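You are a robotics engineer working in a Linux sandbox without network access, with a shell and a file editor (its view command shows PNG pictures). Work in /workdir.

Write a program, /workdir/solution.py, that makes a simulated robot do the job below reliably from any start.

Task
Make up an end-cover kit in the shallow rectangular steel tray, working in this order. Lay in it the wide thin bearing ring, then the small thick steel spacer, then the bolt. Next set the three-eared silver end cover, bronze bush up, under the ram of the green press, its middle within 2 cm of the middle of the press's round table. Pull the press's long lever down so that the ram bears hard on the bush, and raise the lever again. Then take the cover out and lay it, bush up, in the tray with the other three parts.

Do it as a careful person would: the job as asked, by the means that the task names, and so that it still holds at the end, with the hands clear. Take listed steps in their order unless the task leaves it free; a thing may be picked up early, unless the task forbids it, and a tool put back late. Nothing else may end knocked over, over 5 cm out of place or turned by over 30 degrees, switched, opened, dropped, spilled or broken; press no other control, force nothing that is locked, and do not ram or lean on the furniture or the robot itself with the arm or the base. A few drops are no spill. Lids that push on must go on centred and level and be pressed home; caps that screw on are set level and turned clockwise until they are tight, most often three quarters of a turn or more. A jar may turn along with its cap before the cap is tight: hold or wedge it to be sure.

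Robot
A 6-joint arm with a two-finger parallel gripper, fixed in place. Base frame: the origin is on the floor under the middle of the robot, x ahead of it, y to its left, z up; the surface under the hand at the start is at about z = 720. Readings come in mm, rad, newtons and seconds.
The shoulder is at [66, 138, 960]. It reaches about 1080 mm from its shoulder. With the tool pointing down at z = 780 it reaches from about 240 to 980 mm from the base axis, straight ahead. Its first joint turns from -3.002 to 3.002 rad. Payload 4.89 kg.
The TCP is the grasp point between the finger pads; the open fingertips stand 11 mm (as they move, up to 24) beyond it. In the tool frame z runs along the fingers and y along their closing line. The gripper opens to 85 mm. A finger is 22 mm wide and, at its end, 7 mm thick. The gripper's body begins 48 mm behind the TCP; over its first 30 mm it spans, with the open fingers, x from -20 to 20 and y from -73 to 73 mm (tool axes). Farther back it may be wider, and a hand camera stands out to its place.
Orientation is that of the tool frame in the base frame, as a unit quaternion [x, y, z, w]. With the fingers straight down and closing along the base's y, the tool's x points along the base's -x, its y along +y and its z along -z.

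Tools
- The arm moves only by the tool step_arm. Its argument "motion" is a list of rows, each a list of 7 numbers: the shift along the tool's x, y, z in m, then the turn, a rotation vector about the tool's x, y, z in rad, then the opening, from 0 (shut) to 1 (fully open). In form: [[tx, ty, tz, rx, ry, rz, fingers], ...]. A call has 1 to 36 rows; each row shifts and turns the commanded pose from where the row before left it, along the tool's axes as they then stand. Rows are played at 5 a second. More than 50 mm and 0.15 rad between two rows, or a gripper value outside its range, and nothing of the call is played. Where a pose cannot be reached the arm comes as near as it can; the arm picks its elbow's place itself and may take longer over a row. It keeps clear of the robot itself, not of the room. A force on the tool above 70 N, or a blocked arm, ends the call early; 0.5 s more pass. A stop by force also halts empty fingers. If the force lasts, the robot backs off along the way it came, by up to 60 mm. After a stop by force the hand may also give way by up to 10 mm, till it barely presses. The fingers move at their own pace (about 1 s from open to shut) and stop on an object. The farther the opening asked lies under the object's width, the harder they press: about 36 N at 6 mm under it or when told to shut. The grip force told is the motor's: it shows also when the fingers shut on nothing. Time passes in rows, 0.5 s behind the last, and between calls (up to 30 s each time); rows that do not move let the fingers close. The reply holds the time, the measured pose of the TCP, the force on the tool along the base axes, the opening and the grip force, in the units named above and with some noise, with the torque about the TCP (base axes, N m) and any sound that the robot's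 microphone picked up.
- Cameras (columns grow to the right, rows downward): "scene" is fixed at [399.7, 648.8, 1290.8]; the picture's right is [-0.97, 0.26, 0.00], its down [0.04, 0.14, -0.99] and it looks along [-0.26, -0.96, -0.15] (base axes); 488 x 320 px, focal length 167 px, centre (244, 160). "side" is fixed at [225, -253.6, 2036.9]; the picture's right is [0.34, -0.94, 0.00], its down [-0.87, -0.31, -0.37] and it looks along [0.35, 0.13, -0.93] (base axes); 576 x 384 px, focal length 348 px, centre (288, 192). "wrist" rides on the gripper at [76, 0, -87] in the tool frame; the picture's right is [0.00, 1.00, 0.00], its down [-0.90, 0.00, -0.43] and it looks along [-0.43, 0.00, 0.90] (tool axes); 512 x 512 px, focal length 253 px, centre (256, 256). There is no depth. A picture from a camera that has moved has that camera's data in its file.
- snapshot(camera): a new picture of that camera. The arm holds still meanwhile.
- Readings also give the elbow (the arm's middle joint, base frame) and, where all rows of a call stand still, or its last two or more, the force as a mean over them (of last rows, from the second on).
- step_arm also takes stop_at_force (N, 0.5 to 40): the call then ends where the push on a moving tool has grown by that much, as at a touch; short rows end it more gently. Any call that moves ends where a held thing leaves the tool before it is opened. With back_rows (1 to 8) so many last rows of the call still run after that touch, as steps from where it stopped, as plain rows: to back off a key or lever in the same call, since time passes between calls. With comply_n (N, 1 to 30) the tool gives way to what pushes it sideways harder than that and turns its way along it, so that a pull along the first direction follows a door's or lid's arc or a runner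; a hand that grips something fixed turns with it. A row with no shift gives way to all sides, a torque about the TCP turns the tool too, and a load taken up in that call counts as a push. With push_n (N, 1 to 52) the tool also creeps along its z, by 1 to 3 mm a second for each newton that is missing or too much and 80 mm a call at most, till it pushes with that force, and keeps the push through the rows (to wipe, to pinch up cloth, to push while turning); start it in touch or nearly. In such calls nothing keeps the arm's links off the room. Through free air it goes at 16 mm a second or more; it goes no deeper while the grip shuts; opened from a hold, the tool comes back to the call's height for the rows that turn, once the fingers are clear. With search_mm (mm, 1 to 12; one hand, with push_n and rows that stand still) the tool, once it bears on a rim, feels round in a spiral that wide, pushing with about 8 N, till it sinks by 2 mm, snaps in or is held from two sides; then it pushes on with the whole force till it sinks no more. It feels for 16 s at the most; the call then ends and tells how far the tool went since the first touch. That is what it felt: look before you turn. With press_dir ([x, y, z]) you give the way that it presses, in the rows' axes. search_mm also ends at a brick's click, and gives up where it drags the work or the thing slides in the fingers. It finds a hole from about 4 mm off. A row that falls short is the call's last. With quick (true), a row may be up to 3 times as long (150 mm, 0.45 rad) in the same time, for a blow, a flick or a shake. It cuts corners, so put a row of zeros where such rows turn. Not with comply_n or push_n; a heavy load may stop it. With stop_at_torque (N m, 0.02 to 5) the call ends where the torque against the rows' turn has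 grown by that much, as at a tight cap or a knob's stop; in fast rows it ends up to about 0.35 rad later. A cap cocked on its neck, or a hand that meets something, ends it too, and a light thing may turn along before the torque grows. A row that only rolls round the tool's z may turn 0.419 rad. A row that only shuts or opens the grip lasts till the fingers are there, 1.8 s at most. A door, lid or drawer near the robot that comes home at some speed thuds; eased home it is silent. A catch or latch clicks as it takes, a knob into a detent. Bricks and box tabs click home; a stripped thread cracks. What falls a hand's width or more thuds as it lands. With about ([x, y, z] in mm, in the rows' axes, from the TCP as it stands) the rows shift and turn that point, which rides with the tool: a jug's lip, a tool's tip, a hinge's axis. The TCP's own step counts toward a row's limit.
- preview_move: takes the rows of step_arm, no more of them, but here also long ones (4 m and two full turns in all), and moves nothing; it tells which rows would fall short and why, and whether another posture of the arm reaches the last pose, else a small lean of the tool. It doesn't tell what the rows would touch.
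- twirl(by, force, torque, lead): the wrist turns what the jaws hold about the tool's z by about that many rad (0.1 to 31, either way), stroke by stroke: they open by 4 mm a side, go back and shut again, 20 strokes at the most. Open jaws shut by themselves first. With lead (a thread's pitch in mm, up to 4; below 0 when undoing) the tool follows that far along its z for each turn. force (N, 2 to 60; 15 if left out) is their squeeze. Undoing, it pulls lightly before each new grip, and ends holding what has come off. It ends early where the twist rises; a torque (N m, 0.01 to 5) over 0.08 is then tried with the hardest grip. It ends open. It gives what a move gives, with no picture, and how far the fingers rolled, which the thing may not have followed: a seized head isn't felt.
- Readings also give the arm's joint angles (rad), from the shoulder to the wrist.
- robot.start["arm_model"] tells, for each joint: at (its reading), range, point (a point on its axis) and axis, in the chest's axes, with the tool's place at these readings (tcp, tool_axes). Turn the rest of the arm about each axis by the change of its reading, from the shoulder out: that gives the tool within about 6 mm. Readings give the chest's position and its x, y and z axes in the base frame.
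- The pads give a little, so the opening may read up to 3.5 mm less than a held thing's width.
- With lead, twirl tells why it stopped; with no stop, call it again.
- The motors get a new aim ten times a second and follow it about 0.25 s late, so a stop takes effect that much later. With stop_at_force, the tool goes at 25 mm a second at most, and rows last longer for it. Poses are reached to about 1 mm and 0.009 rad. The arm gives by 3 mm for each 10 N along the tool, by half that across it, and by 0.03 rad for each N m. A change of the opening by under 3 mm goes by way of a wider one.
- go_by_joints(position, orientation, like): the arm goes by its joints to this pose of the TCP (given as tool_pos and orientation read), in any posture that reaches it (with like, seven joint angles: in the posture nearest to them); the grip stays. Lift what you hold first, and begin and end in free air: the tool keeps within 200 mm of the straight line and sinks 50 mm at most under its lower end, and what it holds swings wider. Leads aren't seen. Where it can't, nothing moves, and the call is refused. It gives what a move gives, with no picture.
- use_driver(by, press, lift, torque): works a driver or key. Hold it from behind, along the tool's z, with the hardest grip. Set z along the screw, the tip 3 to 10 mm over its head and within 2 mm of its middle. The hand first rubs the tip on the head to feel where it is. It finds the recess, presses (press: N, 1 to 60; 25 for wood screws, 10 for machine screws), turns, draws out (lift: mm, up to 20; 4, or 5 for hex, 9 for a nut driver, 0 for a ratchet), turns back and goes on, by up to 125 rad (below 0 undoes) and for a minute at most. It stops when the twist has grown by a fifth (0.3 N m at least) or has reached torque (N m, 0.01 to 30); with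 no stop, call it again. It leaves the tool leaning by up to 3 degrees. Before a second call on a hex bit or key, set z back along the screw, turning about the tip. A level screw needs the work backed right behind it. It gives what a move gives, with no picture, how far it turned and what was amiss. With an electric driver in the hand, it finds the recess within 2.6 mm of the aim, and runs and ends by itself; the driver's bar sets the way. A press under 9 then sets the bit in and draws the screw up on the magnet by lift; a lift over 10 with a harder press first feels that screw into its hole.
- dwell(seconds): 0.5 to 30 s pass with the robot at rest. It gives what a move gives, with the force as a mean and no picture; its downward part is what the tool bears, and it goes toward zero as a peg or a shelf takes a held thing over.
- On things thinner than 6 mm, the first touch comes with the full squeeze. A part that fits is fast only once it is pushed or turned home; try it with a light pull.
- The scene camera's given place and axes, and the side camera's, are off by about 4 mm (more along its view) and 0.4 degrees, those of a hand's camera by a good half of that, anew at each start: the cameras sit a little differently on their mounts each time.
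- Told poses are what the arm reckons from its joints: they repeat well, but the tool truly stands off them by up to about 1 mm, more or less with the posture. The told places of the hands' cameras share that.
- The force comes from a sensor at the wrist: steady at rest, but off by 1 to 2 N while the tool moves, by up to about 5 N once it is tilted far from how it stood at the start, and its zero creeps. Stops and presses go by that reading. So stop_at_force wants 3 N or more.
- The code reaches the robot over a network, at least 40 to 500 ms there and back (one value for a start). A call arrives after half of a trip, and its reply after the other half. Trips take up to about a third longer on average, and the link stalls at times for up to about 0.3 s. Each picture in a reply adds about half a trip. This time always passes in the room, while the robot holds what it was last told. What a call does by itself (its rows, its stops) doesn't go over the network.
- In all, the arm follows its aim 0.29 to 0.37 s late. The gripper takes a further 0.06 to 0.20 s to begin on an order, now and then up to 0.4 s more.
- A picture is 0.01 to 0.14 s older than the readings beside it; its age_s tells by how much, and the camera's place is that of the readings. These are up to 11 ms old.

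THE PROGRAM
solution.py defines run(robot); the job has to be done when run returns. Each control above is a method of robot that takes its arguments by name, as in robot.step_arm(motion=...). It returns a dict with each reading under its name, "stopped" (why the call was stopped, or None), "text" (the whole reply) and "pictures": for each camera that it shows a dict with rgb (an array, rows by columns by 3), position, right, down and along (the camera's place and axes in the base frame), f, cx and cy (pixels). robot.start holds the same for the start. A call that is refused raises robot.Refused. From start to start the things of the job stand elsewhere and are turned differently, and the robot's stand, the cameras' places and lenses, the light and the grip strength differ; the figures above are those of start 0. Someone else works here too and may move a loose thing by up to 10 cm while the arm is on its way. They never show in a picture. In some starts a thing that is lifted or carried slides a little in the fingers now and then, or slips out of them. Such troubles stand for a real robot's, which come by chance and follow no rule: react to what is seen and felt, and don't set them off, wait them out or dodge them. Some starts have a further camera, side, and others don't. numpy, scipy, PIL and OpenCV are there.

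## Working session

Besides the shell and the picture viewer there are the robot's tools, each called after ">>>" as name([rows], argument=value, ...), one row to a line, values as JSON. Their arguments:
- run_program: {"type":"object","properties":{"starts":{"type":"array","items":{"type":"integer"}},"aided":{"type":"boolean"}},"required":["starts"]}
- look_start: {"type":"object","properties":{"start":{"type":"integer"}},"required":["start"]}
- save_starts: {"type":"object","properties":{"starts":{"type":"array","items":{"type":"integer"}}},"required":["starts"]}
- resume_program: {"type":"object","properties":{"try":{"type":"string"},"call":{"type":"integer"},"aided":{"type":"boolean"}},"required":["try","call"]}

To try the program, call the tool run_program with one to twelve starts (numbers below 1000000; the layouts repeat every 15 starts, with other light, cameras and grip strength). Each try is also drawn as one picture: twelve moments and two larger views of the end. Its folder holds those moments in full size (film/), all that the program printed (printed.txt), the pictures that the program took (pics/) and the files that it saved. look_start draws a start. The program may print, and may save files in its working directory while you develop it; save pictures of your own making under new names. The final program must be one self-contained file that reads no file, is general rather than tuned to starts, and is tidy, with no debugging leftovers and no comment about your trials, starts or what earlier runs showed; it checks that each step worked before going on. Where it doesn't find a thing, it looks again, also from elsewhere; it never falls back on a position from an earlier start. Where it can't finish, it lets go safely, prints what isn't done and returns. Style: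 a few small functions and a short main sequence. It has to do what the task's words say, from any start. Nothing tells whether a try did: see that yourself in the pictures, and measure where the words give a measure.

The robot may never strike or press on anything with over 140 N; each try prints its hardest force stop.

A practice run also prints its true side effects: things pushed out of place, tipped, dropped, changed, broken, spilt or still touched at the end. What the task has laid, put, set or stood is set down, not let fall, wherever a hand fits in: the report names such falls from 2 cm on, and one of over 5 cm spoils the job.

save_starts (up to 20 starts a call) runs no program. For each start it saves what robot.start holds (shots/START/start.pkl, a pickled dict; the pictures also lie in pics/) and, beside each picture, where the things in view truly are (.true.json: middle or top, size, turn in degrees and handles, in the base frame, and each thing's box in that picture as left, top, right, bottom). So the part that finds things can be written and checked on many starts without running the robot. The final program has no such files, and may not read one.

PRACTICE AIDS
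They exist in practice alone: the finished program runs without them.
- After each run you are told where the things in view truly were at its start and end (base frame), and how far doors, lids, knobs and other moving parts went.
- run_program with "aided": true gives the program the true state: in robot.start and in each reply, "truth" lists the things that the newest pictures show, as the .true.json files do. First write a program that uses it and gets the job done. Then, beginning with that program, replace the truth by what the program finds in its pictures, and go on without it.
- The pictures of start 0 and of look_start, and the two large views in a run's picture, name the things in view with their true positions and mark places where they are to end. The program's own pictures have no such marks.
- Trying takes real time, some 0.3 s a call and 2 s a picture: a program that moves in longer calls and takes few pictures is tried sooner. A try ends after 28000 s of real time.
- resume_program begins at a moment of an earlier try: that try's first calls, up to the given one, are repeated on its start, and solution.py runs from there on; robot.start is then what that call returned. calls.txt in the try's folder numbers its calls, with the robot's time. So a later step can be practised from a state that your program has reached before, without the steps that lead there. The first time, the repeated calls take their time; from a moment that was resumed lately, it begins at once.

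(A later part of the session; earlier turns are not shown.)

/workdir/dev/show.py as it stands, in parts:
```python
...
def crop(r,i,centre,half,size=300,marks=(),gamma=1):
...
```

>>> run_program(starts=[4500,7321,15002,23433,31849,48965,56121,67012,78983,81114,92365,103841], aided=false)

```text
start 4500: the program ran to its end; ended at 578 s after 210 calls; force stops 0; side effects: none; picture: runs/022_start4500/film.png
truly, at the start (base frame, mm): bearing outer ring middle [568.0, 16.0, 728.0], turned -10.0 degrees; steel drip tray middle [914.0, -59.0, 732.0], turned 87.0 degrees; steel spacer middle [418.0, -261.0, 729.0], turned 6.0 degrees; bolt middle [271.0, -168.0, 729.0], turned 171.0 degrees; bearing end cover middle [433.0, 67.0, 730.0], turned 98.0 degrees; arbor press table top [730.0, -250.0, 760.0], turned -90.0 degrees; press lever middle [833.0, -309.0, 1086.0], turned to -0.0 degrees (shut 0.0, open 118.0); steel drip tray top [914.0, -59.0, 723.0], turned 87.0 degrees
truly, at the end (base frame, mm): bearing outer ring middle [966.0, -43.0, 732.0], turned -58.0 degrees; steel drip tray middle [914.0, -59.0, 732.0], turned 87.0 degrees; steel spacer middle [939.0, -104.0, 733.0], turned -11.0 degrees; bolt middle [852.0, -104.0, 733.0], turned -21.0 degrees; bearing end cover middle [876.0, -38.0, 734.0], turned 109.0 degrees; arbor press table top [730.0, -250.0, 760.0], turned -90.0 degrees; press lever middle [833.0, -309.0, 1086.0], turned to -0.0 degrees (shut 0.0, open 118.0); steel drip tray top [914.0, -59.0, 723.0], turned 87.0 degrees; bronze bush middle [876.0, -38.0, 734.0], slid to 10.7 (shut 0.0, open 11.0); red degreaser wick tin middle [843.0, 120.0, 744.0], turned -90.0 degrees; gauge lifting lever middle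 [645.0, 76.0, 858.0], turned to -0.0 degrees (shut 0.0, open 60.0); press ram middle [730.0, -250.0, 926.0], slid to 0.0 (shut 0.0, open 45.0); gauge plunger middle [640.0, 120.0, 801.0], slid to -0.0 (shut 0.0, open 37.0)
truly, parts that move: press lever turns from 0 (shut) to 118 (open) degrees: -0 at the start, -0 to 109.4 on the way, -0 at the end; press ram slides from 0 (shut) to 45 (open) mm: 0 at the start, 0 to 38.2 on the way, 0 at the end; heater switch turns from 0 (shut) to 90 (open) degrees: 0 at the start, 0 to 0 on the way, 0 at the end; safety gear drawer slides from 0 (shut) to 360 (open) mm: 0 at the start, 0 to 0 on the way, 0 at the end; gauge lifting lever turns from 0 (shut) to 60 (open) degrees: -0 at the start, -0 to -0 on the way, -0 at the end; bronze bush slides from 0 (shut) to 11 (open) mm: 0 at the start, 0 to 10.7 on the way, 10.7 at the end; gauge plunger slides from 0 (shut) to 37 (open) mm: -0 at the start, -0 to -0 on the way, -0 at the end; black clamp lever turns from 0 (shut) to 90 (open) degrees: 0 at the start, 0 to 0 on the way, 0 at the end
Trying again: the end cover slipped out of the fingers.
Trying again: the end cover slipped out of the fingers.
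The kit is made up.

start 7321: the program ran to its end; ended at 472 s after 188 calls; force stops 0; side effects: none; picture: runs/022_start7321/film.png
truly, at the start (base frame, mm): bearing outer ring middle [520.0, -374.0, 728.0], turned 175.0 degrees; steel drip tray middle [905.0, -237.0, 732.0], turned 88.0 degrees; steel spacer middle [278.0, -222.0, 729.0], turned -28.0 degrees; bolt middle [461.0, -60.0, 729.0], turned 64.0 degrees; bearing end cover middle [543.0, -253.0, 730.0], turned 91.0 degrees; arbor press table top [730.0, -400.0, 760.0], turned -90.0 degrees; press lever middle [833.0, -459.0, 1086.0], turned to -0.0 degrees (shut 0.0, open 118.0); steel drip tray top [905.0, -237.0, 723.0], turned 88.0 degrees
truly, at the end (base frame, mm): bearing outer ring middle [959.0, -214.0, 732.0], turned 172.0 degrees; steel drip tray middle [905.0, -237.0, 732.0], turned 88.0 degrees; steel spacer middle [954.0, -281.0, 733.0], turned 165.0 degrees; bolt middle [851.0, -186.0, 733.0], turned 13.0 degrees; bearing end cover middle [862.0, -255.0, 734.0], turned 141.0 degrees; arbor press table top [730.0, -400.0, 760.0], turned -90.0 degrees; press lever middle [833.0, -459.0, 1086.0], turned to -0.0 degrees (shut 0.0, open 118.0); steel drip tray top [905.0, -237.0, 723.0], turned 88.0 degrees; bronze bush middle [862.0, -255.0, 734.0], slid to 10.7 (shut 0.0, open 11.0); red degreaser wick tin middle [834.0, -30.0, 744.0], turned -90.0 degrees; press ram middle [730.0, -400.0, 926.0], slid to 0.0 (shut 0.0, open 45.0); gauge lifting lever middle [645.0, -74.0, 858.0], turned to -0.0 degrees (shut 0.0, open 60.0); gauge plunger middle [640.0, -30.0, 801.0], slid to -0.0 (shut 0.0, open 37.0)
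truly, parts that move: press lever turns from 0 (shut) to 118 (open) degrees: -0 at the start, -0 to 109.5 on the way, -0 at the end; press ram slides from 0 (shut) to 45 (open) mm: 0 at the start, 0 to 38.2 on the way, 0 at the end; heater switch turns from 0 (shut) to 90 (open) degrees: 0 at the start, 0 to 0 on the way, 0 at the end; bronze bush slides from 0 (shut) to 11 (open) mm: 0 at the start, 0 to 10.7 on the way, 10.7 at the end; gauge lifting lever turns from 0 (shut) to 60 (open) degrees: -0 at the start, -0 to -0 on the way, -0 at the end; gauge plunger slides from 0 (shut) to 37 (open) mm: -0 at the start, -0 to -0 on the way, -0 at the end; black clamp lever turns from 0 (shut) to 90 (open) degrees: 0 at the start, 0 to 0 on the way, 0 at the end; gauge power key slides from 0 (shut) to 2 (open) mm: -0 at the start, -0 to -0 on the way, -0 at the end
Trying again: the bolt is no longer where it was.
The kit is made up.

start 15002: the program ran to its end; ended at 522 s after 205 calls; force stops 0; side effects: none; picture: runs/022_start15002/film.png
truly, at the start (base frame, mm): bearing outer ring middle [623.0, -275.0, 728.0], turned -47.0 degrees; steel drip tray middle [911.0, -150.0, 732.0], turned -98.0 degrees; steel spacer middle [571.0, -494.0, 729.0], turned -112.0 degrees; bolt middle [530.0, -31.0, 729.0], turned 1.0 degrees; bearing end cover middle [510.0, -142.0, 730.0], turned -96.0 degrees; arbor press table top [780.0, -350.0, 760.0], turned -90.0 degrees; press lever middle [883.0, -409.0, 1086.0], turned to -0.0 degrees (shut 0.0, open 118.0); steel drip tray top [911.0, -150.0, 723.0], turned -98.0 degrees
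truly, at the end (base frame, mm): bearing outer ring middle [957.0, -131.0, 732.0], turned -53.0 degrees; steel drip tray middle [911.0, -150.0, 732.0], turned -98.0 degrees; steel spacer middle [956.0, -200.0, 733.0], turned -124.0 degrees; bolt middle [862.0, -94.0, 733.0], turned 7.0 degrees; bearing end cover middle [870.0, -165.0, 734.0], turned 0.0 degrees; arbor press table top [780.0, -350.0, 760.0], turned -90.0 degrees; press lever middle [883.0, -409.0, 1086.0], turned to -0.0 degrees (shut 0.0, open 118.0); steel drip tray top [911.0, -150.0, 723.0], turned -98.0 degrees; bronze bush middle [870.0, -165.0, 734.0], slid to 10.7 (shut 0.0, open 11.0); press ram middle [780.0, -350.0, 926.0], slid to 0.0 (shut 0.0, open 45.0); gauge lifting lever middle [695.0, -24.0, 858.0], turned to -0.0 degrees (shut 0.0, open 60.0); gauge plunger middle [690.0, 20.0, 801.0], slid to -0.0 (shut 0.0, open 37.0); red degreaser wick tin middle [919.0, 20.0, 744.0], turned -90.0 degrees
truly, parts that move: press lever turns from 0 (shut) to 118 (open) degrees: -0 at the start, -0 to 109.5 on the way, -0 at the end; press ram slides from 0 (shut) to 45 (open) mm: 0 at the start, 0 to 38.2 on the way, 0 at the end; heater switch turns from 0 (shut) to 90 (open) degrees: 0 at the start, 0 to 0 on the way, 0 at the end; safety gear drawer slides from 0 (shut) to 360 (open) mm: 0 at the start, 0 to 0 on the way, 0 at the end; gauge lifting lever turns from 0 (shut) to 60 (open) degrees: -0 at the start, -0 to -0 on the way, -0 at the end; bronze bush slides from 0 (shut) to 11 (open) mm: 0 at the start, 0 to 10.7 on the way, 10.7 at the end; gauge plunger slides from 0 (shut) to 37 (open) mm: -0 at the start, -0 to -0 on the way, -0 at the end; black clamp lever turns from 0 (shut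) to 90 (open) degrees: 0 at the start, 0 to 0 on the way, 0 at the end
Trying again: the bearing ring is no longer where it was.
Trying again: the end cover slipped out of the fingers.
The kit is made up.

start 23433: the program ran to its end; ended at 457 s after 190 calls; force stops 0; side effects: none; picture: runs/022_start23433/film.png
truly, at the start (base frame, mm): bearing outer ring middle [518.0, -534.0, 728.0], turned -127.0 degrees; steel drip tray middle [659.0, -687.0, 732.0], turned -135.0 degrees; steel spacer middle [214.0, -633.0, 729.0], turned 95.0 degrees; bolt middle [319.0, -323.0, 729.0], turned -145.0 degrees; bearing end cover middle [439.0, -354.0, 730.0], turned -127.0 degrees; arbor press table top [446.0, -728.0, 760.0], turned -135.0 degrees; press lever middle [477.0, -842.0, 1086.0], turned to -0.0 degrees (shut 0.0, open 118.0); steel drip tray top [659.0, -687.0, 723.0], turned -135.0 degrees
truly, at the end (base frame, mm): bearing outer ring middle [704.0, -715.0, 732.0], turned -147.0 degrees; steel drip tray middle [659.0, -687.0, 732.0], turned -135.0 degrees; steel spacer middle [693.0, -650.0, 733.0], turned 65.0 degrees; bolt middle [649.0, -612.0, 731.0], turned -18.0 degrees; bearing end cover middle [617.0, -673.0, 734.0], turned -97.0 degrees; arbor press table top [446.0, -728.0, 760.0], turned -135.0 degrees; press lever middle [477.0, -842.0, 1086.0], turned to -0.0 degrees (shut 0.0, open 118.0); steel drip tray top [659.0, -687.0, 723.0], turned -135.0 degrees; bronze bush middle [617.0, -673.0, 734.0], slid to 10.7 (shut 0.0, open 11.0); press ram middle [446.0, -728.0, 926.0], slid to 0.0 (shut 0.0, open 45.0); gauge lifting lever middle [616.0, -438.0, 858.0], turned to -0.0 degrees (shut 0.0, open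 60.0); red degreaser wick tin middle [786.0, -546.0, 744.0], turned -135.0 degrees; gauge plunger middle [644.0, -403.0, 801.0], slid to -0.0 (shut 0.0, open 37.0)
truly, parts that move: press lever turns from 0 (shut) to 118 (open) degrees: -0 at the start, -0 to 109.5 on the way, -0 at the end; press ram slides from 0 (shut) to 45 (open) mm: 0 at the start, 0 to 38.2 on the way, 0 at the end; heater switch turns from 0 (shut) to 90 (open) degrees: 0 at the start, 0 to 0 on the way, 0 at the end; safety gear drawer slides from 0 (shut) to 360 (open) mm: 0 at the start, 0 to 0 on the way, 0 at the end; gauge lifting lever turns from 0 (shut) to 60 (open) degrees: -0 at the start, -0 to -0 on the way, -0 at the end; bronze bush slides from 0 (shut) to 11 (open) mm: 0 at the start, 0 to 10.7 on the way, 10.7 at the end; gauge plunger slides from 0 (shut) to 37 (open) mm: -0 at the start, -0 to -0 on the way, -0 at the end; black clamp lever turns from 0 (shut) to 90 (open) degrees: 0 at the start, 0 to 0 on the way, 0 at the end
Trying again: the bolt slipped out of the fingers.
The kit is made up.

start 31849: the program ran to its end; ended at 433 s after 179 calls; force stops 0; side effects: none; picture: runs/022_start31849/film.png
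truly, at the start (base frame, mm): bearing outer ring middle [581.0, -94.0, 728.0], turned 68.0 degrees; steel drip tray middle [889.0, -170.0, 732.0], turned -90.0 degrees; steel spacer middle [480.0, -418.0, 729.0], turned -131.0 degrees; bolt middle [449.0, -45.0, 729.0], turned 135.0 degrees; bearing end cover middle [564.0, 67.0, 730.0], turned -90.0 degrees; arbor press table top [780.0, -350.0, 760.0], turned -90.0 degrees; press lever middle [883.0, -409.0, 1086.0], turned to -0.0 degrees (shut 0.0, open 118.0); steel drip tray top [889.0, -170.0, 723.0], turned -90.0 degrees
truly, at the end (base frame, mm): bearing outer ring middle [940.0, -149.0, 732.0], turned 70.0 degrees; steel drip tray middle [889.0, -170.0, 732.0], turned -90.0 degrees; steel spacer middle [923.0, -214.0, 733.0], turned -142.0 degrees; bolt middle [867.0, -120.0, 733.0], turned 165.0 degrees; bearing end cover middle [849.0, -188.0, 734.0], turned -84.0 degrees; arbor press table top [780.0, -350.0, 760.0], turned -90.0 degrees; press lever middle [883.0, -409.0, 1086.0], turned to -0.0 degrees (shut 0.0, open 118.0); steel drip tray top [889.0, -170.0, 723.0], turned -90.0 degrees; bronze bush middle [849.0, -188.0, 734.0], slid to 10.7 (shut 0.0, open 11.0); press ram middle [780.0, -350.0, 926.0], slid to 0.0 (shut 0.0, open 45.0); gauge lifting lever middle [695.0, -24.0, 858.0], turned to -0.0 degrees (shut 0.0, open 60.0); red degreaser wick tin middle [879.0, 20.0, 744.0], turned -90.0 degrees; gauge plunger middle [690.0, 20.0, 801.0], slid to -0.0 (shut 0.0, open 37.0)
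truly, parts that move: press lever turns from 0 (shut) to 118 (open) degrees: -0 at the start, -0 to 109.5 on the way, -0 at the end; press ram slides from 0 (shut) to 45 (open) mm: 0 at the start, 0 to 38.2 on the way, 0 at the end; heater switch turns from 0 (shut) to 90 (open) degrees: 0 at the start, 0 to 0 on the way, 0 at the end; safety gear drawer slides from 0 (shut) to 360 (open) mm: 0 at the start, 0 to 0 on the way, 0 at the end; gauge lifting lever turns from 0 (shut) to 60 (open) degrees: -0 at the start, -0 to -0 on the way, -0 at the end; gauge plunger slides from 0 (shut) to 37 (open) mm: -0 at the start, -0 to -0 on the way, -0 at the end; bronze bush slides from 0 (shut) to 11 (open) mm: 0 at the start, 0 to 10.7 on the way, 10.7 at the end; black clamp lever turns from 0 (shut) to 90 (open) degrees: 0 at the start, 0 to 0 on the way, 0 at the end
The kit is made up.

start 48965: the program ran to its end; ended at 484 s after 205 calls; force stops 0; side effects: none; picture: runs/022_start48965/film.png
truly, at the start (base frame, mm): bearing outer ring middle [428.0, -553.0, 728.0], turned -118.0 degrees; steel drip tray middle [852.0, -233.0, 732.0], turned 81.0 degrees; steel spacer middle [361.0, -135.0, 729.0], turned 140.0 degrees; bolt middle [326.0, -459.0, 729.0], turned -45.0 degrees; bearing end cover middle [513.0, -127.0, 730.0], turned 173.0 degrees; arbor press table top [730.0, -400.0, 760.0], turned -90.0 degrees; press lever middle [833.0, -459.0, 1086.0], turned to -0.0 degrees (shut 0.0, open 118.0); steel drip tray top [852.0, -233.0, 723.0], turned 81.0 degrees
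truly, at the end (base frame, mm): bearing outer ring middle [906.0, -222.0, 732.0], turned -82.0 degrees; steel drip tray middle [852.0, -233.0, 732.0], turned 81.0 degrees; steel spacer middle [873.0, -279.0, 733.0], turned -152.0 degrees; bolt middle [788.0, -273.0, 730.0], turned -27.0 degrees; bearing end cover middle [818.0, -206.0, 734.0], turned -132.0 degrees; arbor press table top [730.0, -400.0, 760.0], turned -90.0 degrees; press lever middle [833.0, -459.0, 1086.0], turned to -0.0 degrees (shut 0.0, open 118.0); steel drip tray top [852.0, -233.0, 723.0], turned 81.0 degrees; bronze bush middle [818.0, -206.0, 734.0], slid to 10.7 (shut 0.0, open 11.0); red degreaser wick tin middle [857.0, -30.0, 744.0], turned -90.0 degrees; gauge lifting lever middle [645.0, -74.0, 858.0], turned to -0.0 degrees (shut 0.0, open 60.0); gauge plunger middle [640.0, -30.0, 801.0], slid to -0.0 (shut 0.0, open 37.0); press ram middle [730.0, -400.0, 926.0], slid to 0.0 (shut 0.0, open 45.0)
truly, parts that move: press lever turns from 0 (shut) to 118 (open) degrees: -0 at the start, -0 to 109.5 on the way, -0 at the end; press ram slides from 0 (shut) to 45 (open) mm: 0 at the start, 0 to 38.2 on the way, 0 at the end; heater switch turns from 0 (shut) to 90 (open) degrees: 0 at the start, 0 to 0 on the way, 0 at the end; safety gear drawer slides from 0 (shut) to 360 (open) mm: 0 at the start, 0 to 0 on the way, 0 at the end; gauge lifting lever turns from 0 (shut) to 60 (open) degrees: -0 at the start, -0 to -0 on the way, -0 at the end; bronze bush slides from 0 (shut) to 11 (open) mm: 0 at the start, 0 to 10.7 on the way, 10.7 at the end; gauge plunger slides from 0 (shut) to 37 (open) mm: -0 at the start, -0 to -0 on the way, -0 at the end; black clamp lever turns from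 0 (shut) to 90 (open) degrees: 0 at the start, 0 to 0 on the way, 0 at the end
Trying again: the bolt slipped out of the fingers.
Trying again: the end cover slipped out of the fingers.
The kit is made up.

start 56121: the program ran to its end; ended at 426 s after 189 calls; force stops 0; side effects: none; picture: runs/022_start56121/film.png
truly, at the start (base frame, mm): bearing outer ring middle [523.0, -305.0, 728.0], turned -97.0 degrees; steel drip tray middle [839.0, -120.0, 732.0], turned -90.0 degrees; steel spacer middle [300.0, -445.0, 729.0], turned 156.0 degrees; bolt middle [406.0, -106.0, 729.0], turned 53.0 degrees; bearing end cover middle [539.0, -120.0, 730.0], turned -6.0 degrees; arbor press table top [730.0, -300.0, 760.0], turned -90.0 degrees; press lever middle [833.0, -359.0, 1086.0], turned to -0.0 degrees (shut 0.0, open 118.0); steel drip tray top [839.0, -120.0, 723.0], turned -90.0 degrees
truly, at the end (base frame, mm): bearing outer ring middle [893.0, -96.0, 732.0], turned -81.0 degrees; steel drip tray middle [839.0, -120.0, 732.0], turned -90.0 degrees; steel spacer middle [886.0, -165.0, 733.0], turned 143.0 degrees; bolt middle [817.0, -73.0, 733.0], turned -15.0 degrees; bearing end cover middle [797.0, -138.0, 734.0], turned 39.0 degrees; arbor press table top [730.0, -300.0, 760.0], turned -90.0 degrees; press lever middle [833.0, -359.0, 1086.0], turned to -0.0 degrees (shut 0.0, open 118.0); steel drip tray top [839.0, -120.0, 723.0], turned -90.0 degrees; bronze bush middle [797.0, -138.0, 734.0], slid to 10.7 (shut 0.0, open 11.0); press ram middle [730.0, -300.0, 926.0], slid to 0.0 (shut 0.0, open 45.0); gauge lifting lever middle [645.0, 26.0, 858.0], turned to -0.0 degrees (shut 0.0, open 60.0); red degreaser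 wick tin middle [829.0, 70.0, 744.0], turned -90.0 degrees; gauge plunger middle [640.0, 70.0, 801.0], slid to -0.0 (shut 0.0, open 37.0)
truly, parts that move: press lever turns from 0 (shut) to 118 (open) degrees: -0 at the start, -0 to 109.6 on the way, -0 at the end; press ram slides from 0 (shut) to 45 (open) mm: 0 at the start, 0 to 38.2 on the way, 0 at the end; heater switch turns from 0 (shut) to 90 (open) degrees: 0 at the start, 0 to 0 on the way, 0 at the end; bronze bush slides from 0 (shut) to 11 (open) mm: 0 at the start, 0 to 10.7 on the way, 10.7 at the end; gauge lifting lever turns from 0 (shut) to 60 (open) degrees: -0 at the start, -0 to -0 on the way, -0 at the end; gauge plunger slides from 0 (shut) to 37 (open) mm: -0 at the start, -0 to -0 on the way, -0 at the end; safety gear drawer slides from 0 (shut) to 360 (open) mm: 0 at the start, 0 to 0 on the way, 0 at the end; gauge power key slides from 0 (shut) to 2 (open) mm: -0 at the start, -0 to -0 on the way, -0 at the end
Trying again: the bearing ring is no longer where it was.
The kit is made up.

start 67012: the program ran to its end; ended at 517 s after 195 calls; force stops 0; side effects: none; picture: runs/022_start67012/film.png
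truly, at the start (base frame, mm): bearing outer ring middle [657.0, 291.0, 728.0], turned 147.0 degrees; steel drip tray middle [436.0, 804.0, 732.0], turned -15.0 degrees; steel spacer middle [749.0, 406.0, 729.0], turned 97.0 degrees; bolt middle [293.0, 380.0, 729.0], turned -63.0 degrees; bearing end cover middle [474.0, 589.0, 730.0], turned -6.0 degrees; arbor press table top [600.0, 630.0, 760.0], turned 0.0 degrees; press lever middle [659.0, 733.0, 1086.0], turned to -0.0 degrees (shut 0.0, open 118.0); steel drip tray top [436.0, 804.0, 723.0], turned -15.0 degrees
truly, at the end (base frame, mm): bearing outer ring middle [426.0, 861.0, 732.0], turned 163.0 degrees; steel drip tray middle [436.0, 804.0, 732.0], turned -15.0 degrees; steel spacer middle [493.0, 842.0, 733.0], turned 97.0 degrees; bolt middle [384.0, 798.0, 733.0], turned -121.0 degrees; bearing end cover middle [444.0, 760.0, 734.0], turned 24.0 degrees; arbor press table top [600.0, 630.0, 760.0], turned 0.0 degrees; press lever middle [659.0, 733.0, 1086.0], turned to -0.0 degrees (shut 0.0, open 118.0); steel drip tray top [436.0, 804.0, 723.0], turned -15.0 degrees; bronze bush middle [444.0, 760.0, 734.0], slid to 10.6 (shut 0.0, open 11.0); press ram middle [600.0, 630.0, 926.0], slid to 0.0 (shut 0.0, open 45.0); red degreaser wick tin middle [230.0, 759.0, 744.0], turned 0.0 degrees; gauge lifting lever middle [274.0, 545.0, 858.0], turned to -0.0 degrees (shut 0.0, open 60.0); gauge plunger middle [230.0, 540.0, 801.0], slid to -0.0 (shut 0.0, open 37.0)
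truly, parts that move: press lever turns from 0 (shut) to 118 (open) degrees: -0 at the start, -0 to 109.4 on the way, -0 at the end; press ram slides from 0 (shut) to 45 (open) mm: 0 at the start, 0 to 38.2 on the way, 0 at the end; heater switch turns from 0 (shut) to 90 (open) degrees: 0 at the start, 0 to 0 on the way, 0 at the end; bronze bush slides from 0 (shut) to 11 (open) mm: 0 at the start, 0 to 10.6 on the way, 10.6 at the end; safety gear drawer slides from 0 (shut) to 360 (open) mm: 0 at the start, 0 to 0 on the way, 0 at the end; gauge lifting lever turns from 0 (shut) to 60 (open) degrees: -0 at the start, -0 to -0 on the way, -0 at the end; gauge plunger slides from 0 (shut) to 37 (open) mm: -0 at the start, -0 to -0 on the way, -0 at the end; black clamp lever turns from 0 (shut) to 90 (open) degrees: 0 at the start, 0 to 0 on the way, 0 at the end
Trying again: the bearing ring slipped out of the fingers.
The kit is made up.

start 78983: the program ran to its end; ended at 481 s after 189 calls; force stops 0; side effects: none; picture: runs/022_start78983/film.png
truly, at the start (base frame, mm): bearing outer ring middle [492.0, -439.0, 728.0], turned 54.0 degrees; steel drip tray middle [962.0, -246.0, 732.0], turned 48.0 degrees; steel spacer middle [377.0, -326.0, 729.0], turned 163.0 degrees; bolt middle [606.0, -278.0, 729.0], turned -125.0 degrees; bearing end cover middle [473.0, -119.0, 730.0], turned 1.0 degrees; arbor press table top [780.0, -450.0, 760.0], turned -90.0 degrees; press lever middle [883.0, -509.0, 1086.0], turned to -0.0 degrees (shut 0.0, open 118.0); steel drip tray top [962.0, -246.0, 723.0], turned 48.0 degrees
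truly, at the end (base frame, mm): bearing outer ring middle [1017.0, -264.0, 732.0], turned 100.0 degrees; steel drip tray middle [962.0, -246.0, 732.0], turned 48.0 degrees; steel spacer middle [958.0, -284.0, 733.0], turned -134.0 degrees; bolt middle [888.0, -245.0, 733.0], turned -59.0 degrees; bearing end cover middle [947.0, -205.0, 734.0], turned -57.0 degrees; arbor press table top [780.0, -450.0, 760.0], turned -90.0 degrees; press lever middle [883.0, -509.0, 1086.0], turned to -0.0 degrees (shut 0.0, open 118.0); steel drip tray top [962.0, -246.0, 723.0], turned 48.0 degrees; bronze bush middle [947.0, -205.0, 734.0], slid to 10.7 (shut 0.0, open 11.0); red degreaser wick tin middle [950.0, -31.0, 744.0], turned -90.0 degrees; gauge lifting lever middle [695.0, -124.0, 858.0], turned to -0.0 degrees (shut 0.0, open 60.0); gauge plunger middle [690.0, -80.0, 801.0], slid to -0.0 (shut 0.0, open 37.0); press ram middle [780.0, -450.0, 926.0], slid to 0.0 (shut 0.0, open 45.0)
truly, parts that move: press lever turns from 0 (shut) to 118 (open) degrees: -0 at the start, -0 to 109.5 on the way, -0 at the end; press ram slides from 0 (shut) to 45 (open) mm: 0 at the start, 0 to 38.2 on the way, 0 at the end; heater switch turns from 0 (shut) to 90 (open) degrees: 0 at the start, 0 to 0 on the way, 0 at the end; safety gear drawer slides from 0 (shut) to 360 (open) mm: 0 at the start, 0 to 0 on the way, 0 at the end; gauge lifting lever turns from 0 (shut) to 60 (open) degrees: -0 at the start, -0 to -0 on the way, -0 at the end; gauge plunger slides from 0 (shut) to 37 (open) mm: -0 at the start, -0 to -0 on the way, -0 at the end; bronze bush slides from 0 (shut) to 11 (open) mm: 0 at the start, 0 to 10.7 on the way, 10.7 at the end; black clamp lever turns from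 0 (shut) to 90 (open) degrees: 0 at the start, 0 to 0 on the way, 0 at the end
Trying again: the bolt is no longer where it was.
The kit is made up.

start 81114: the program ran to its end; ended at 444 s after 181 calls; force stops 0; side effects: none; picture: runs/022_start81114/film.png
truly, at the start (base frame, mm): bearing outer ring middle [488.0, -276.0, 728.0], turned 156.0 degrees; steel drip tray middle [949.0, -78.0, 732.0], turned -99.0 degrees; steel spacer middle [646.0, -155.0, 729.0], turned 150.0 degrees; bolt middle [335.0, -205.0, 729.0], turned -100.0 degrees; bearing end cover middle [485.0, 40.0, 730.0], turned 180.0 degrees; arbor press table top [780.0, -250.0, 760.0], turned -90.0 degrees; press lever middle [883.0, -309.0, 1086.0], turned to -0.0 degrees (shut 0.0, open 118.0); steel drip tray top [949.0, -78.0, 723.0], turned -99.0 degrees
truly, at the end (base frame, mm): bearing outer ring middle [1005.0, -68.0, 732.0], turned 162.0 degrees; steel drip tray middle [949.0, -78.0, 732.0], turned -99.0 degrees; steel spacer middle [969.0, -126.0, 733.0], turned 95.0 degrees; bolt middle [885.0, -116.0, 733.0], turned 155.0 degrees; bearing end cover middle [918.0, -50.0, 734.0], turned -145.0 degrees; arbor press table top [780.0, -250.0, 760.0], turned -90.0 degrees; press lever middle [883.0, -309.0, 1086.0], turned to -0.0 degrees (shut 0.0, open 118.0); steel drip tray top [949.0, -78.0, 723.0], turned -99.0 degrees; bronze bush middle [918.0, -50.0, 734.0], slid to 10.7 (shut 0.0, open 11.0); red degreaser wick tin middle [950.0, 157.0, 744.0], turned -90.0 degrees; gauge lifting lever middle [695.0, 76.0, 858.0], turned to -0.0 degrees (shut 0.0, open 60.0); press ram middle [780.0, -250.0, 926.0], slid to 0.0 (shut 0.0, open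 45.0); gauge plunger middle [690.0, 120.0, 801.0], slid to -0.0 (shut 0.0, open 37.0)
truly, parts that move: press lever turns from 0 (shut) to 118 (open) degrees: -0 at the start, -0 to 109.5 on the way, -0 at the end; press ram slides from 0 (shut) to 45 (open) mm: 0 at the start, 0 to 38.2 on the way, 0 at the end; heater switch turns from 0 (shut) to 90 (open) degrees: 0 at the start, 0 to 0 on the way, 0 at the end; safety gear drawer slides from 0 (shut) to 360 (open) mm: 0 at the start, 0 to 0 on the way, 0 at the end; gauge lifting lever turns from 0 (shut) to 60 (open) degrees: -0 at the start, -0 to -0 on the way, -0 at the end; bronze bush slides from 0 (shut) to 11 (open) mm: 0 at the start, 0 to 10.7 on the way, 10.7 at the end; gauge plunger slides from 0 (shut) to 37 (open) mm: -0 at the start, -0 to -0 on the way, -0 at the end; gauge power key slides from 0 (shut) to 2 (open) mm: -0 at the start, -0 to -0 on the way, -0 at the end
The kit is made up.

start 92365: the program ran to its end; ended at 460 s after 182 calls; force stops 0; side effects: none; picture: runs/022_start92365/film.png
truly, at the start (base frame, mm): bearing outer ring middle [483.0, -43.0, 728.0], turned -174.0 degrees; steel drip tray middle [880.0, -186.0, 732.0], turned -58.0 degrees; steel spacer middle [625.0, -246.0, 729.0], turned -119.0 degrees; bolt middle [432.0, -239.0, 729.0], turned 71.0 degrees; bearing end cover middle [531.0, -174.0, 730.0], turned -98.0 degrees; arbor press table top [730.0, -400.0, 760.0], turned -90.0 degrees; press lever middle [833.0, -459.0, 1086.0], turned to -0.0 degrees (shut 0.0, open 118.0); steel drip tray top [880.0, -186.0, 723.0], turned -58.0 degrees
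truly, at the end (base frame, mm): bearing outer ring middle [934.0, -175.0, 732.0], turned -142.0 degrees; steel drip tray middle [880.0, -186.0, 732.0], turned -58.0 degrees; steel spacer middle [884.0, -130.0, 733.0], turned -161.0 degrees; bolt middle [808.0, -176.0, 733.0], turned -134.0 degrees; bearing end cover middle [853.0, -224.0, 734.0], turned -31.0 degrees; arbor press table top [730.0, -400.0, 760.0], turned -90.0 degrees; press lever middle [833.0, -459.0, 1086.0], turned to -0.0 degrees (shut 0.0, open 118.0); steel drip tray top [880.0, -186.0, 723.0], turned -58.0 degrees; bronze bush middle [853.0, -224.0, 734.0], slid to 10.7 (shut 0.0, open 11.0); gauge lifting lever middle [645.0, -74.0, 858.0], turned to -0.0 degrees (shut 0.0, open 60.0); red degreaser wick tin middle [900.0, 26.0, 744.0], turned -90.0 degrees; gauge plunger middle [640.0, -30.0, 801.0], slid to -0.0 (shut 0.0, open 37.0); press ram middle [730.0, -400.0, 926.0], slid to 0.0 (shut 0.0, open 45.0)
truly, parts that move: press lever turns from 0 (shut) to 118 (open) degrees: -0 at the start, -0 to 109.5 on the way, -0 at the end; press ram slides from 0 (shut) to 45 (open) mm: 0 at the start, 0 to 38.2 on the way, 0 at the end; heater switch turns from 0 (shut) to 90 (open) degrees: 0 at the start, 0 to 0 on the way, 0 at the end; safety gear drawer slides from 0 (shut) to 360 (open) mm: 0 at the start, 0 to 0 on the way, 0 at the end; bronze bush slides from 0 (shut) to 11 (open) mm: 0 at the start, 0 to 10.7 on the way, 10.7 at the end; gauge lifting lever turns from 0 (shut) to 60 (open) degrees: -0 at the start, -0 to -0 on the way, -0 at the end; gauge plunger slides from 0 (shut) to 37 (open) mm: -0 at the start, -0 to -0 on the way, -0 at the end; black clamp lever turns from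 0 (shut) to 90 (open) degrees: 0 at the start, 0 to 0 on the way, 0 at the end
The kit is made up.

start 103841: the program ran to its end; ended at 522 s after 193 calls; force stops 0; side effects: none; picture: runs/022_start103841/film.png
truly, at the start (base frame, mm): bearing outer ring middle [523.0, -120.0, 728.0], turned -49.0 degrees; steel drip tray middle [523.0, 345.0, 732.0], turned 135.0 degrees; steel spacer middle [554.0, 65.0, 729.0], turned 151.0 degrees; bolt middle [282.0, 250.0, 729.0], turned 163.0 degrees; bearing end cover middle [469.0, 130.0, 730.0], turned 41.0 degrees; arbor press table top [693.0, 269.0, 760.0], turned -45.0 degrees; press lever middle [807.0, 300.0, 1086.0], turned to -0.0 degrees (shut 0.0, open 118.0); steel drip tray top [523.0, 345.0, 723.0], turned 135.0 degrees
truly, at the end (base frame, mm): bearing outer ring middle [547.0, 395.0, 732.0], turned 11.0 degrees; steel drip tray middle [523.0, 345.0, 732.0], turned 135.0 degrees; steel spacer middle [574.0, 335.0, 733.0], turned 136.0 degrees; bolt middle [518.0, 271.0, 733.0], turned 28.0 degrees; bearing end cover middle [484.0, 325.0, 734.0], turned -64.0 degrees; arbor press table top [693.0, 269.0, 760.0], turned -45.0 degrees; press lever middle [807.0, 300.0, 1086.0], turned to -0.0 degrees (shut 0.0, open 118.0); steel drip tray top [523.0, 345.0, 723.0], turned 135.0 degrees; gauge lifting lever middle [402.0, 439.0, 858.0], turned to -0.0 degrees (shut 0.0, open 60.0); bronze bush middle [484.0, 325.0, 734.0], slid to 10.7 (shut 0.0, open 11.0); gauge plunger middle [368.0, 467.0, 801.0], slid to -0.0 (shut 0.0, open 37.0); red degreaser wick tin middle [490.0, 590.0, 744.0], turned -45.0 degrees; press ram middle [693.0, 269.0, 926.0], slid to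 0.0 (shut 0.0, open 45.0); bolts drawer middle [145.0, 329.0, 597.0], slid to 0.0 (shut 0.0, open 360.0)
truly, parts that move: press lever turns from 0 (shut) to 118 (open) degrees: -0 at the start, -0 to 109.5 on the way, -0 at the end; press ram slides from 0 (shut) to 45 (open) mm: 0 at the start, 0 to 38.2 on the way, 0 at the end; heater switch turns from 0 (shut) to 90 (open) degrees: 0 at the start, 0 to 0 on the way, 0 at the end; bronze bush slides from 0 (shut) to 11 (open) mm: 0 at the start, 0 to 10.7 on the way, 10.7 at the end; gauge lifting lever turns from 0 (shut) to 60 (open) degrees: -0 at the start, -0 to -0 on the way, -0 at the end; gauge plunger slides from 0 (shut) to 37 (open) mm: -0 at the start, -0 to -0 on the way, -0 at the end; safety gear drawer slides from 0 (shut) to 360 (open) mm: 0 at the start, 0 to 0 on the way, 0 at the end; black clamp lever turns from 0 (shut) to 90 (open) degrees: 0 at the start, 0 to 0 on the way, 0 at the end
The kit is made up.
```

```bash
cd /workdir; python - <<'E'
import numpy as np, glob
from PIL import Image, ImageDraw
S=[4500,7321,15002,23433,31849,48965,56121,67012,78983,81114,92365,103841]
M=Image.new('RGB',(4*330,3*330))
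for k,s in enumerate(S):
    f=sorted(glob.glob(f'runs/022_start{s}/pics/*_wrist.png'))[-1]
    im=Image.open(f).convert('RGB').crop((40,0,472,432)).resize((330,330)); ImageDraw.Draw(im).text((4,4),str(s),fill=(255,255,0)); M.paste(im,(k%4*330,k//4*330))
M.save('dev/ends22.png')
D={4500:((914,-59,87),(966,-43),(939,-104),(852,-104),(876,-38)),7321:((905,-237,88),(959,-214),(954,-281),(851,-186),(862,-255)),15002:((911,-150,-98),(957,-131),(956,-200),(862,-94),(870,-165)),23433:((659,-687,-135),(704,-715),(693,-650),(649,-612),(617,-673)),31849:((889,-170,-90),(940,-149),(923,-214),(867,-120),(849,-188)),48965:((852,-233,81),(906,-222),(873,-279),(788,-273),(818,-206)),56121:((839,-120,-90),(893,-96),(886,-165),(817,-73),(797,-138)),67012:((436,804,-15),(426,861),(493,842),(384,798),(444,760)),78983:((962,-246,48),(1017,-264),(958,-284),(888,-245),(947,-205)),81114:((949,-78,-99),(1005,-68),(969,-126),(885,-116),(918,-50)),92365:((880,-186,-58),(934,-175),(884,-130),(808,-176),(853,-224)),103841:((523,345,135),(547,395),(574,335),(518,271),(484,325))}
for s,(t,*P) in D.items():
    a=np.radians(t[2]); R=np.array([[np.cos(a),np.sin(a)],[-np.sin(a),np.cos(a)]])
    print(s,[int((np.array([79,99])-abs(R@(np.array(p)-t[:2]))).min()) for p in P],'(middle to nearest wall: ring r34, spacer r21, bolt, cover r51)')
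E
grep -h -i -E 'fell|fall|drop|touch' runs/022_*/printed.txt | head
```

```text
4500 [47, 35, 30, 59] (middle to nearest wall: ring r34, spacer r21, bolt, cover r51)
7321 [45, 36, 29, 56] (middle to nearest wall: ring r34, spacer r21, bolt, cover r51)
15002 [53, 35, 30, 58] (middle to nearest wall: ring r34, spacer r21, bolt, cover r51)
23433 [47, 28, 33, 59] (middle to nearest wall: ring r34, spacer r21, bolt, cover r51)
31849 [48, 35, 29, 59] (middle to nearest wall: ring r34, spacer r21, bolt, cover r51)
48965 [47, 36, 29, 57] (middle to nearest wall: ring r34, spacer r21, bolt, cover r51)
56121 [45, 34, 32, 57] (middle to nearest wall: ring r34, spacer r21, bolt, cover r51)
67012 [46, 33, 30, 58] (middle to nearest wall: ring r34, spacer r21, bolt, cover r51)
78983 [46, 48, 30, 58] (middle to nearest wall: ring r34, spacer r21, bolt, cover r51)
81114 [45, 34, 31, 56] (middle to nearest wall: ring r34, spacer r21, bolt, cover r51)
92365 [47, 33, 32, 55] (middle to nearest wall: ring r34, spacer r21, bolt, cover r51)
103841 [46, 35, 30, 57] (middle to nearest wall: ring r34, spacer r21, bolt, cover r51)
```

View /workdir/dev/ends22.png

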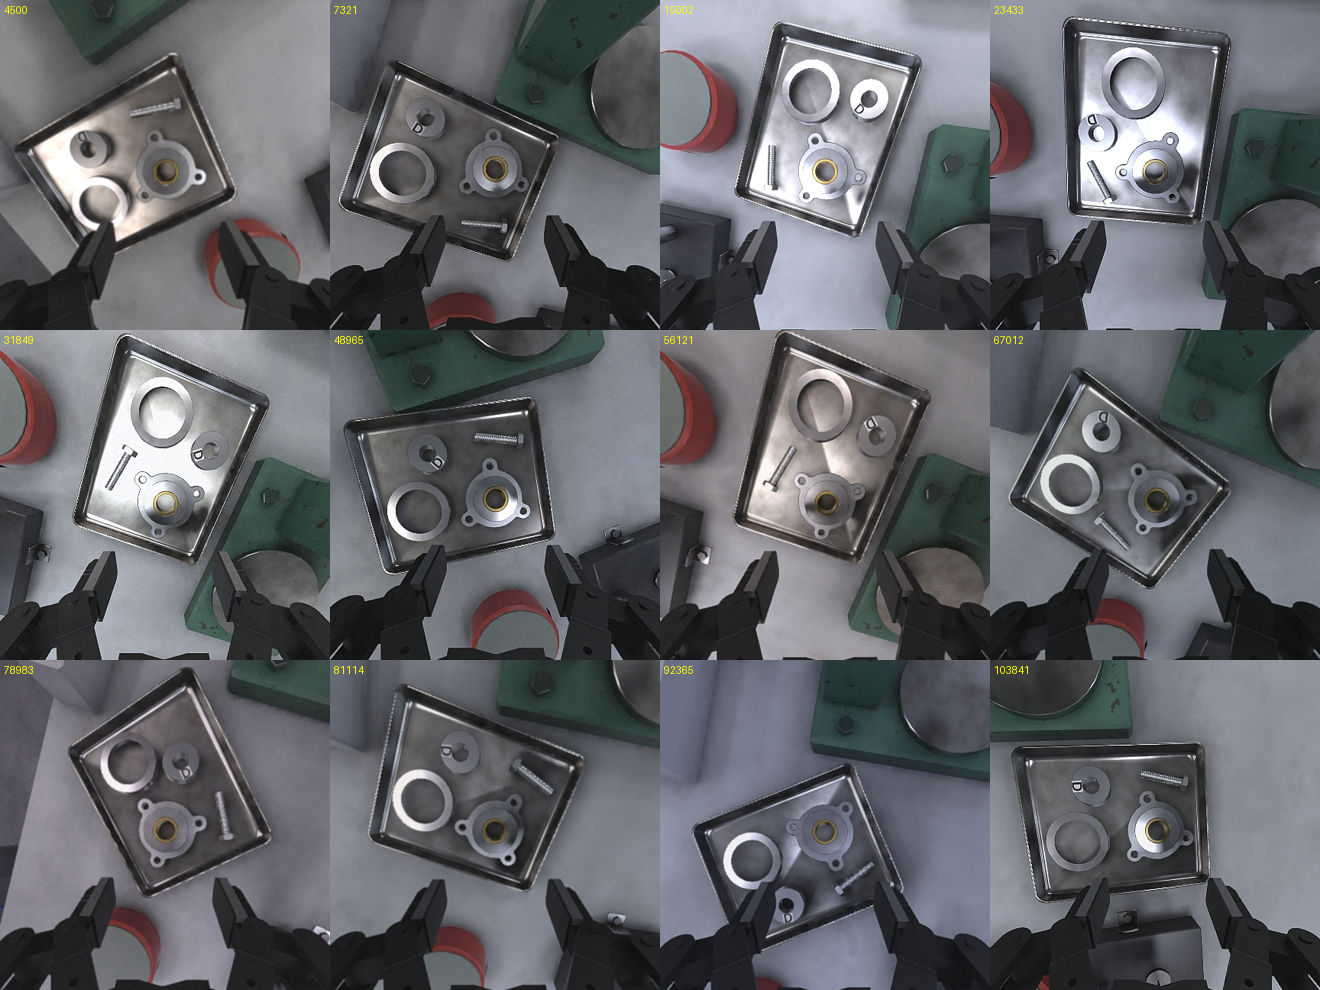

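```bash
cd /workdir; cp solution.py dev/final_v2.py; python -c "print([n%15 for n in (250002,333343,612014,740007,851113,999989)])"
```

```text
[12, 13, 14, 12, 13, 14]
```

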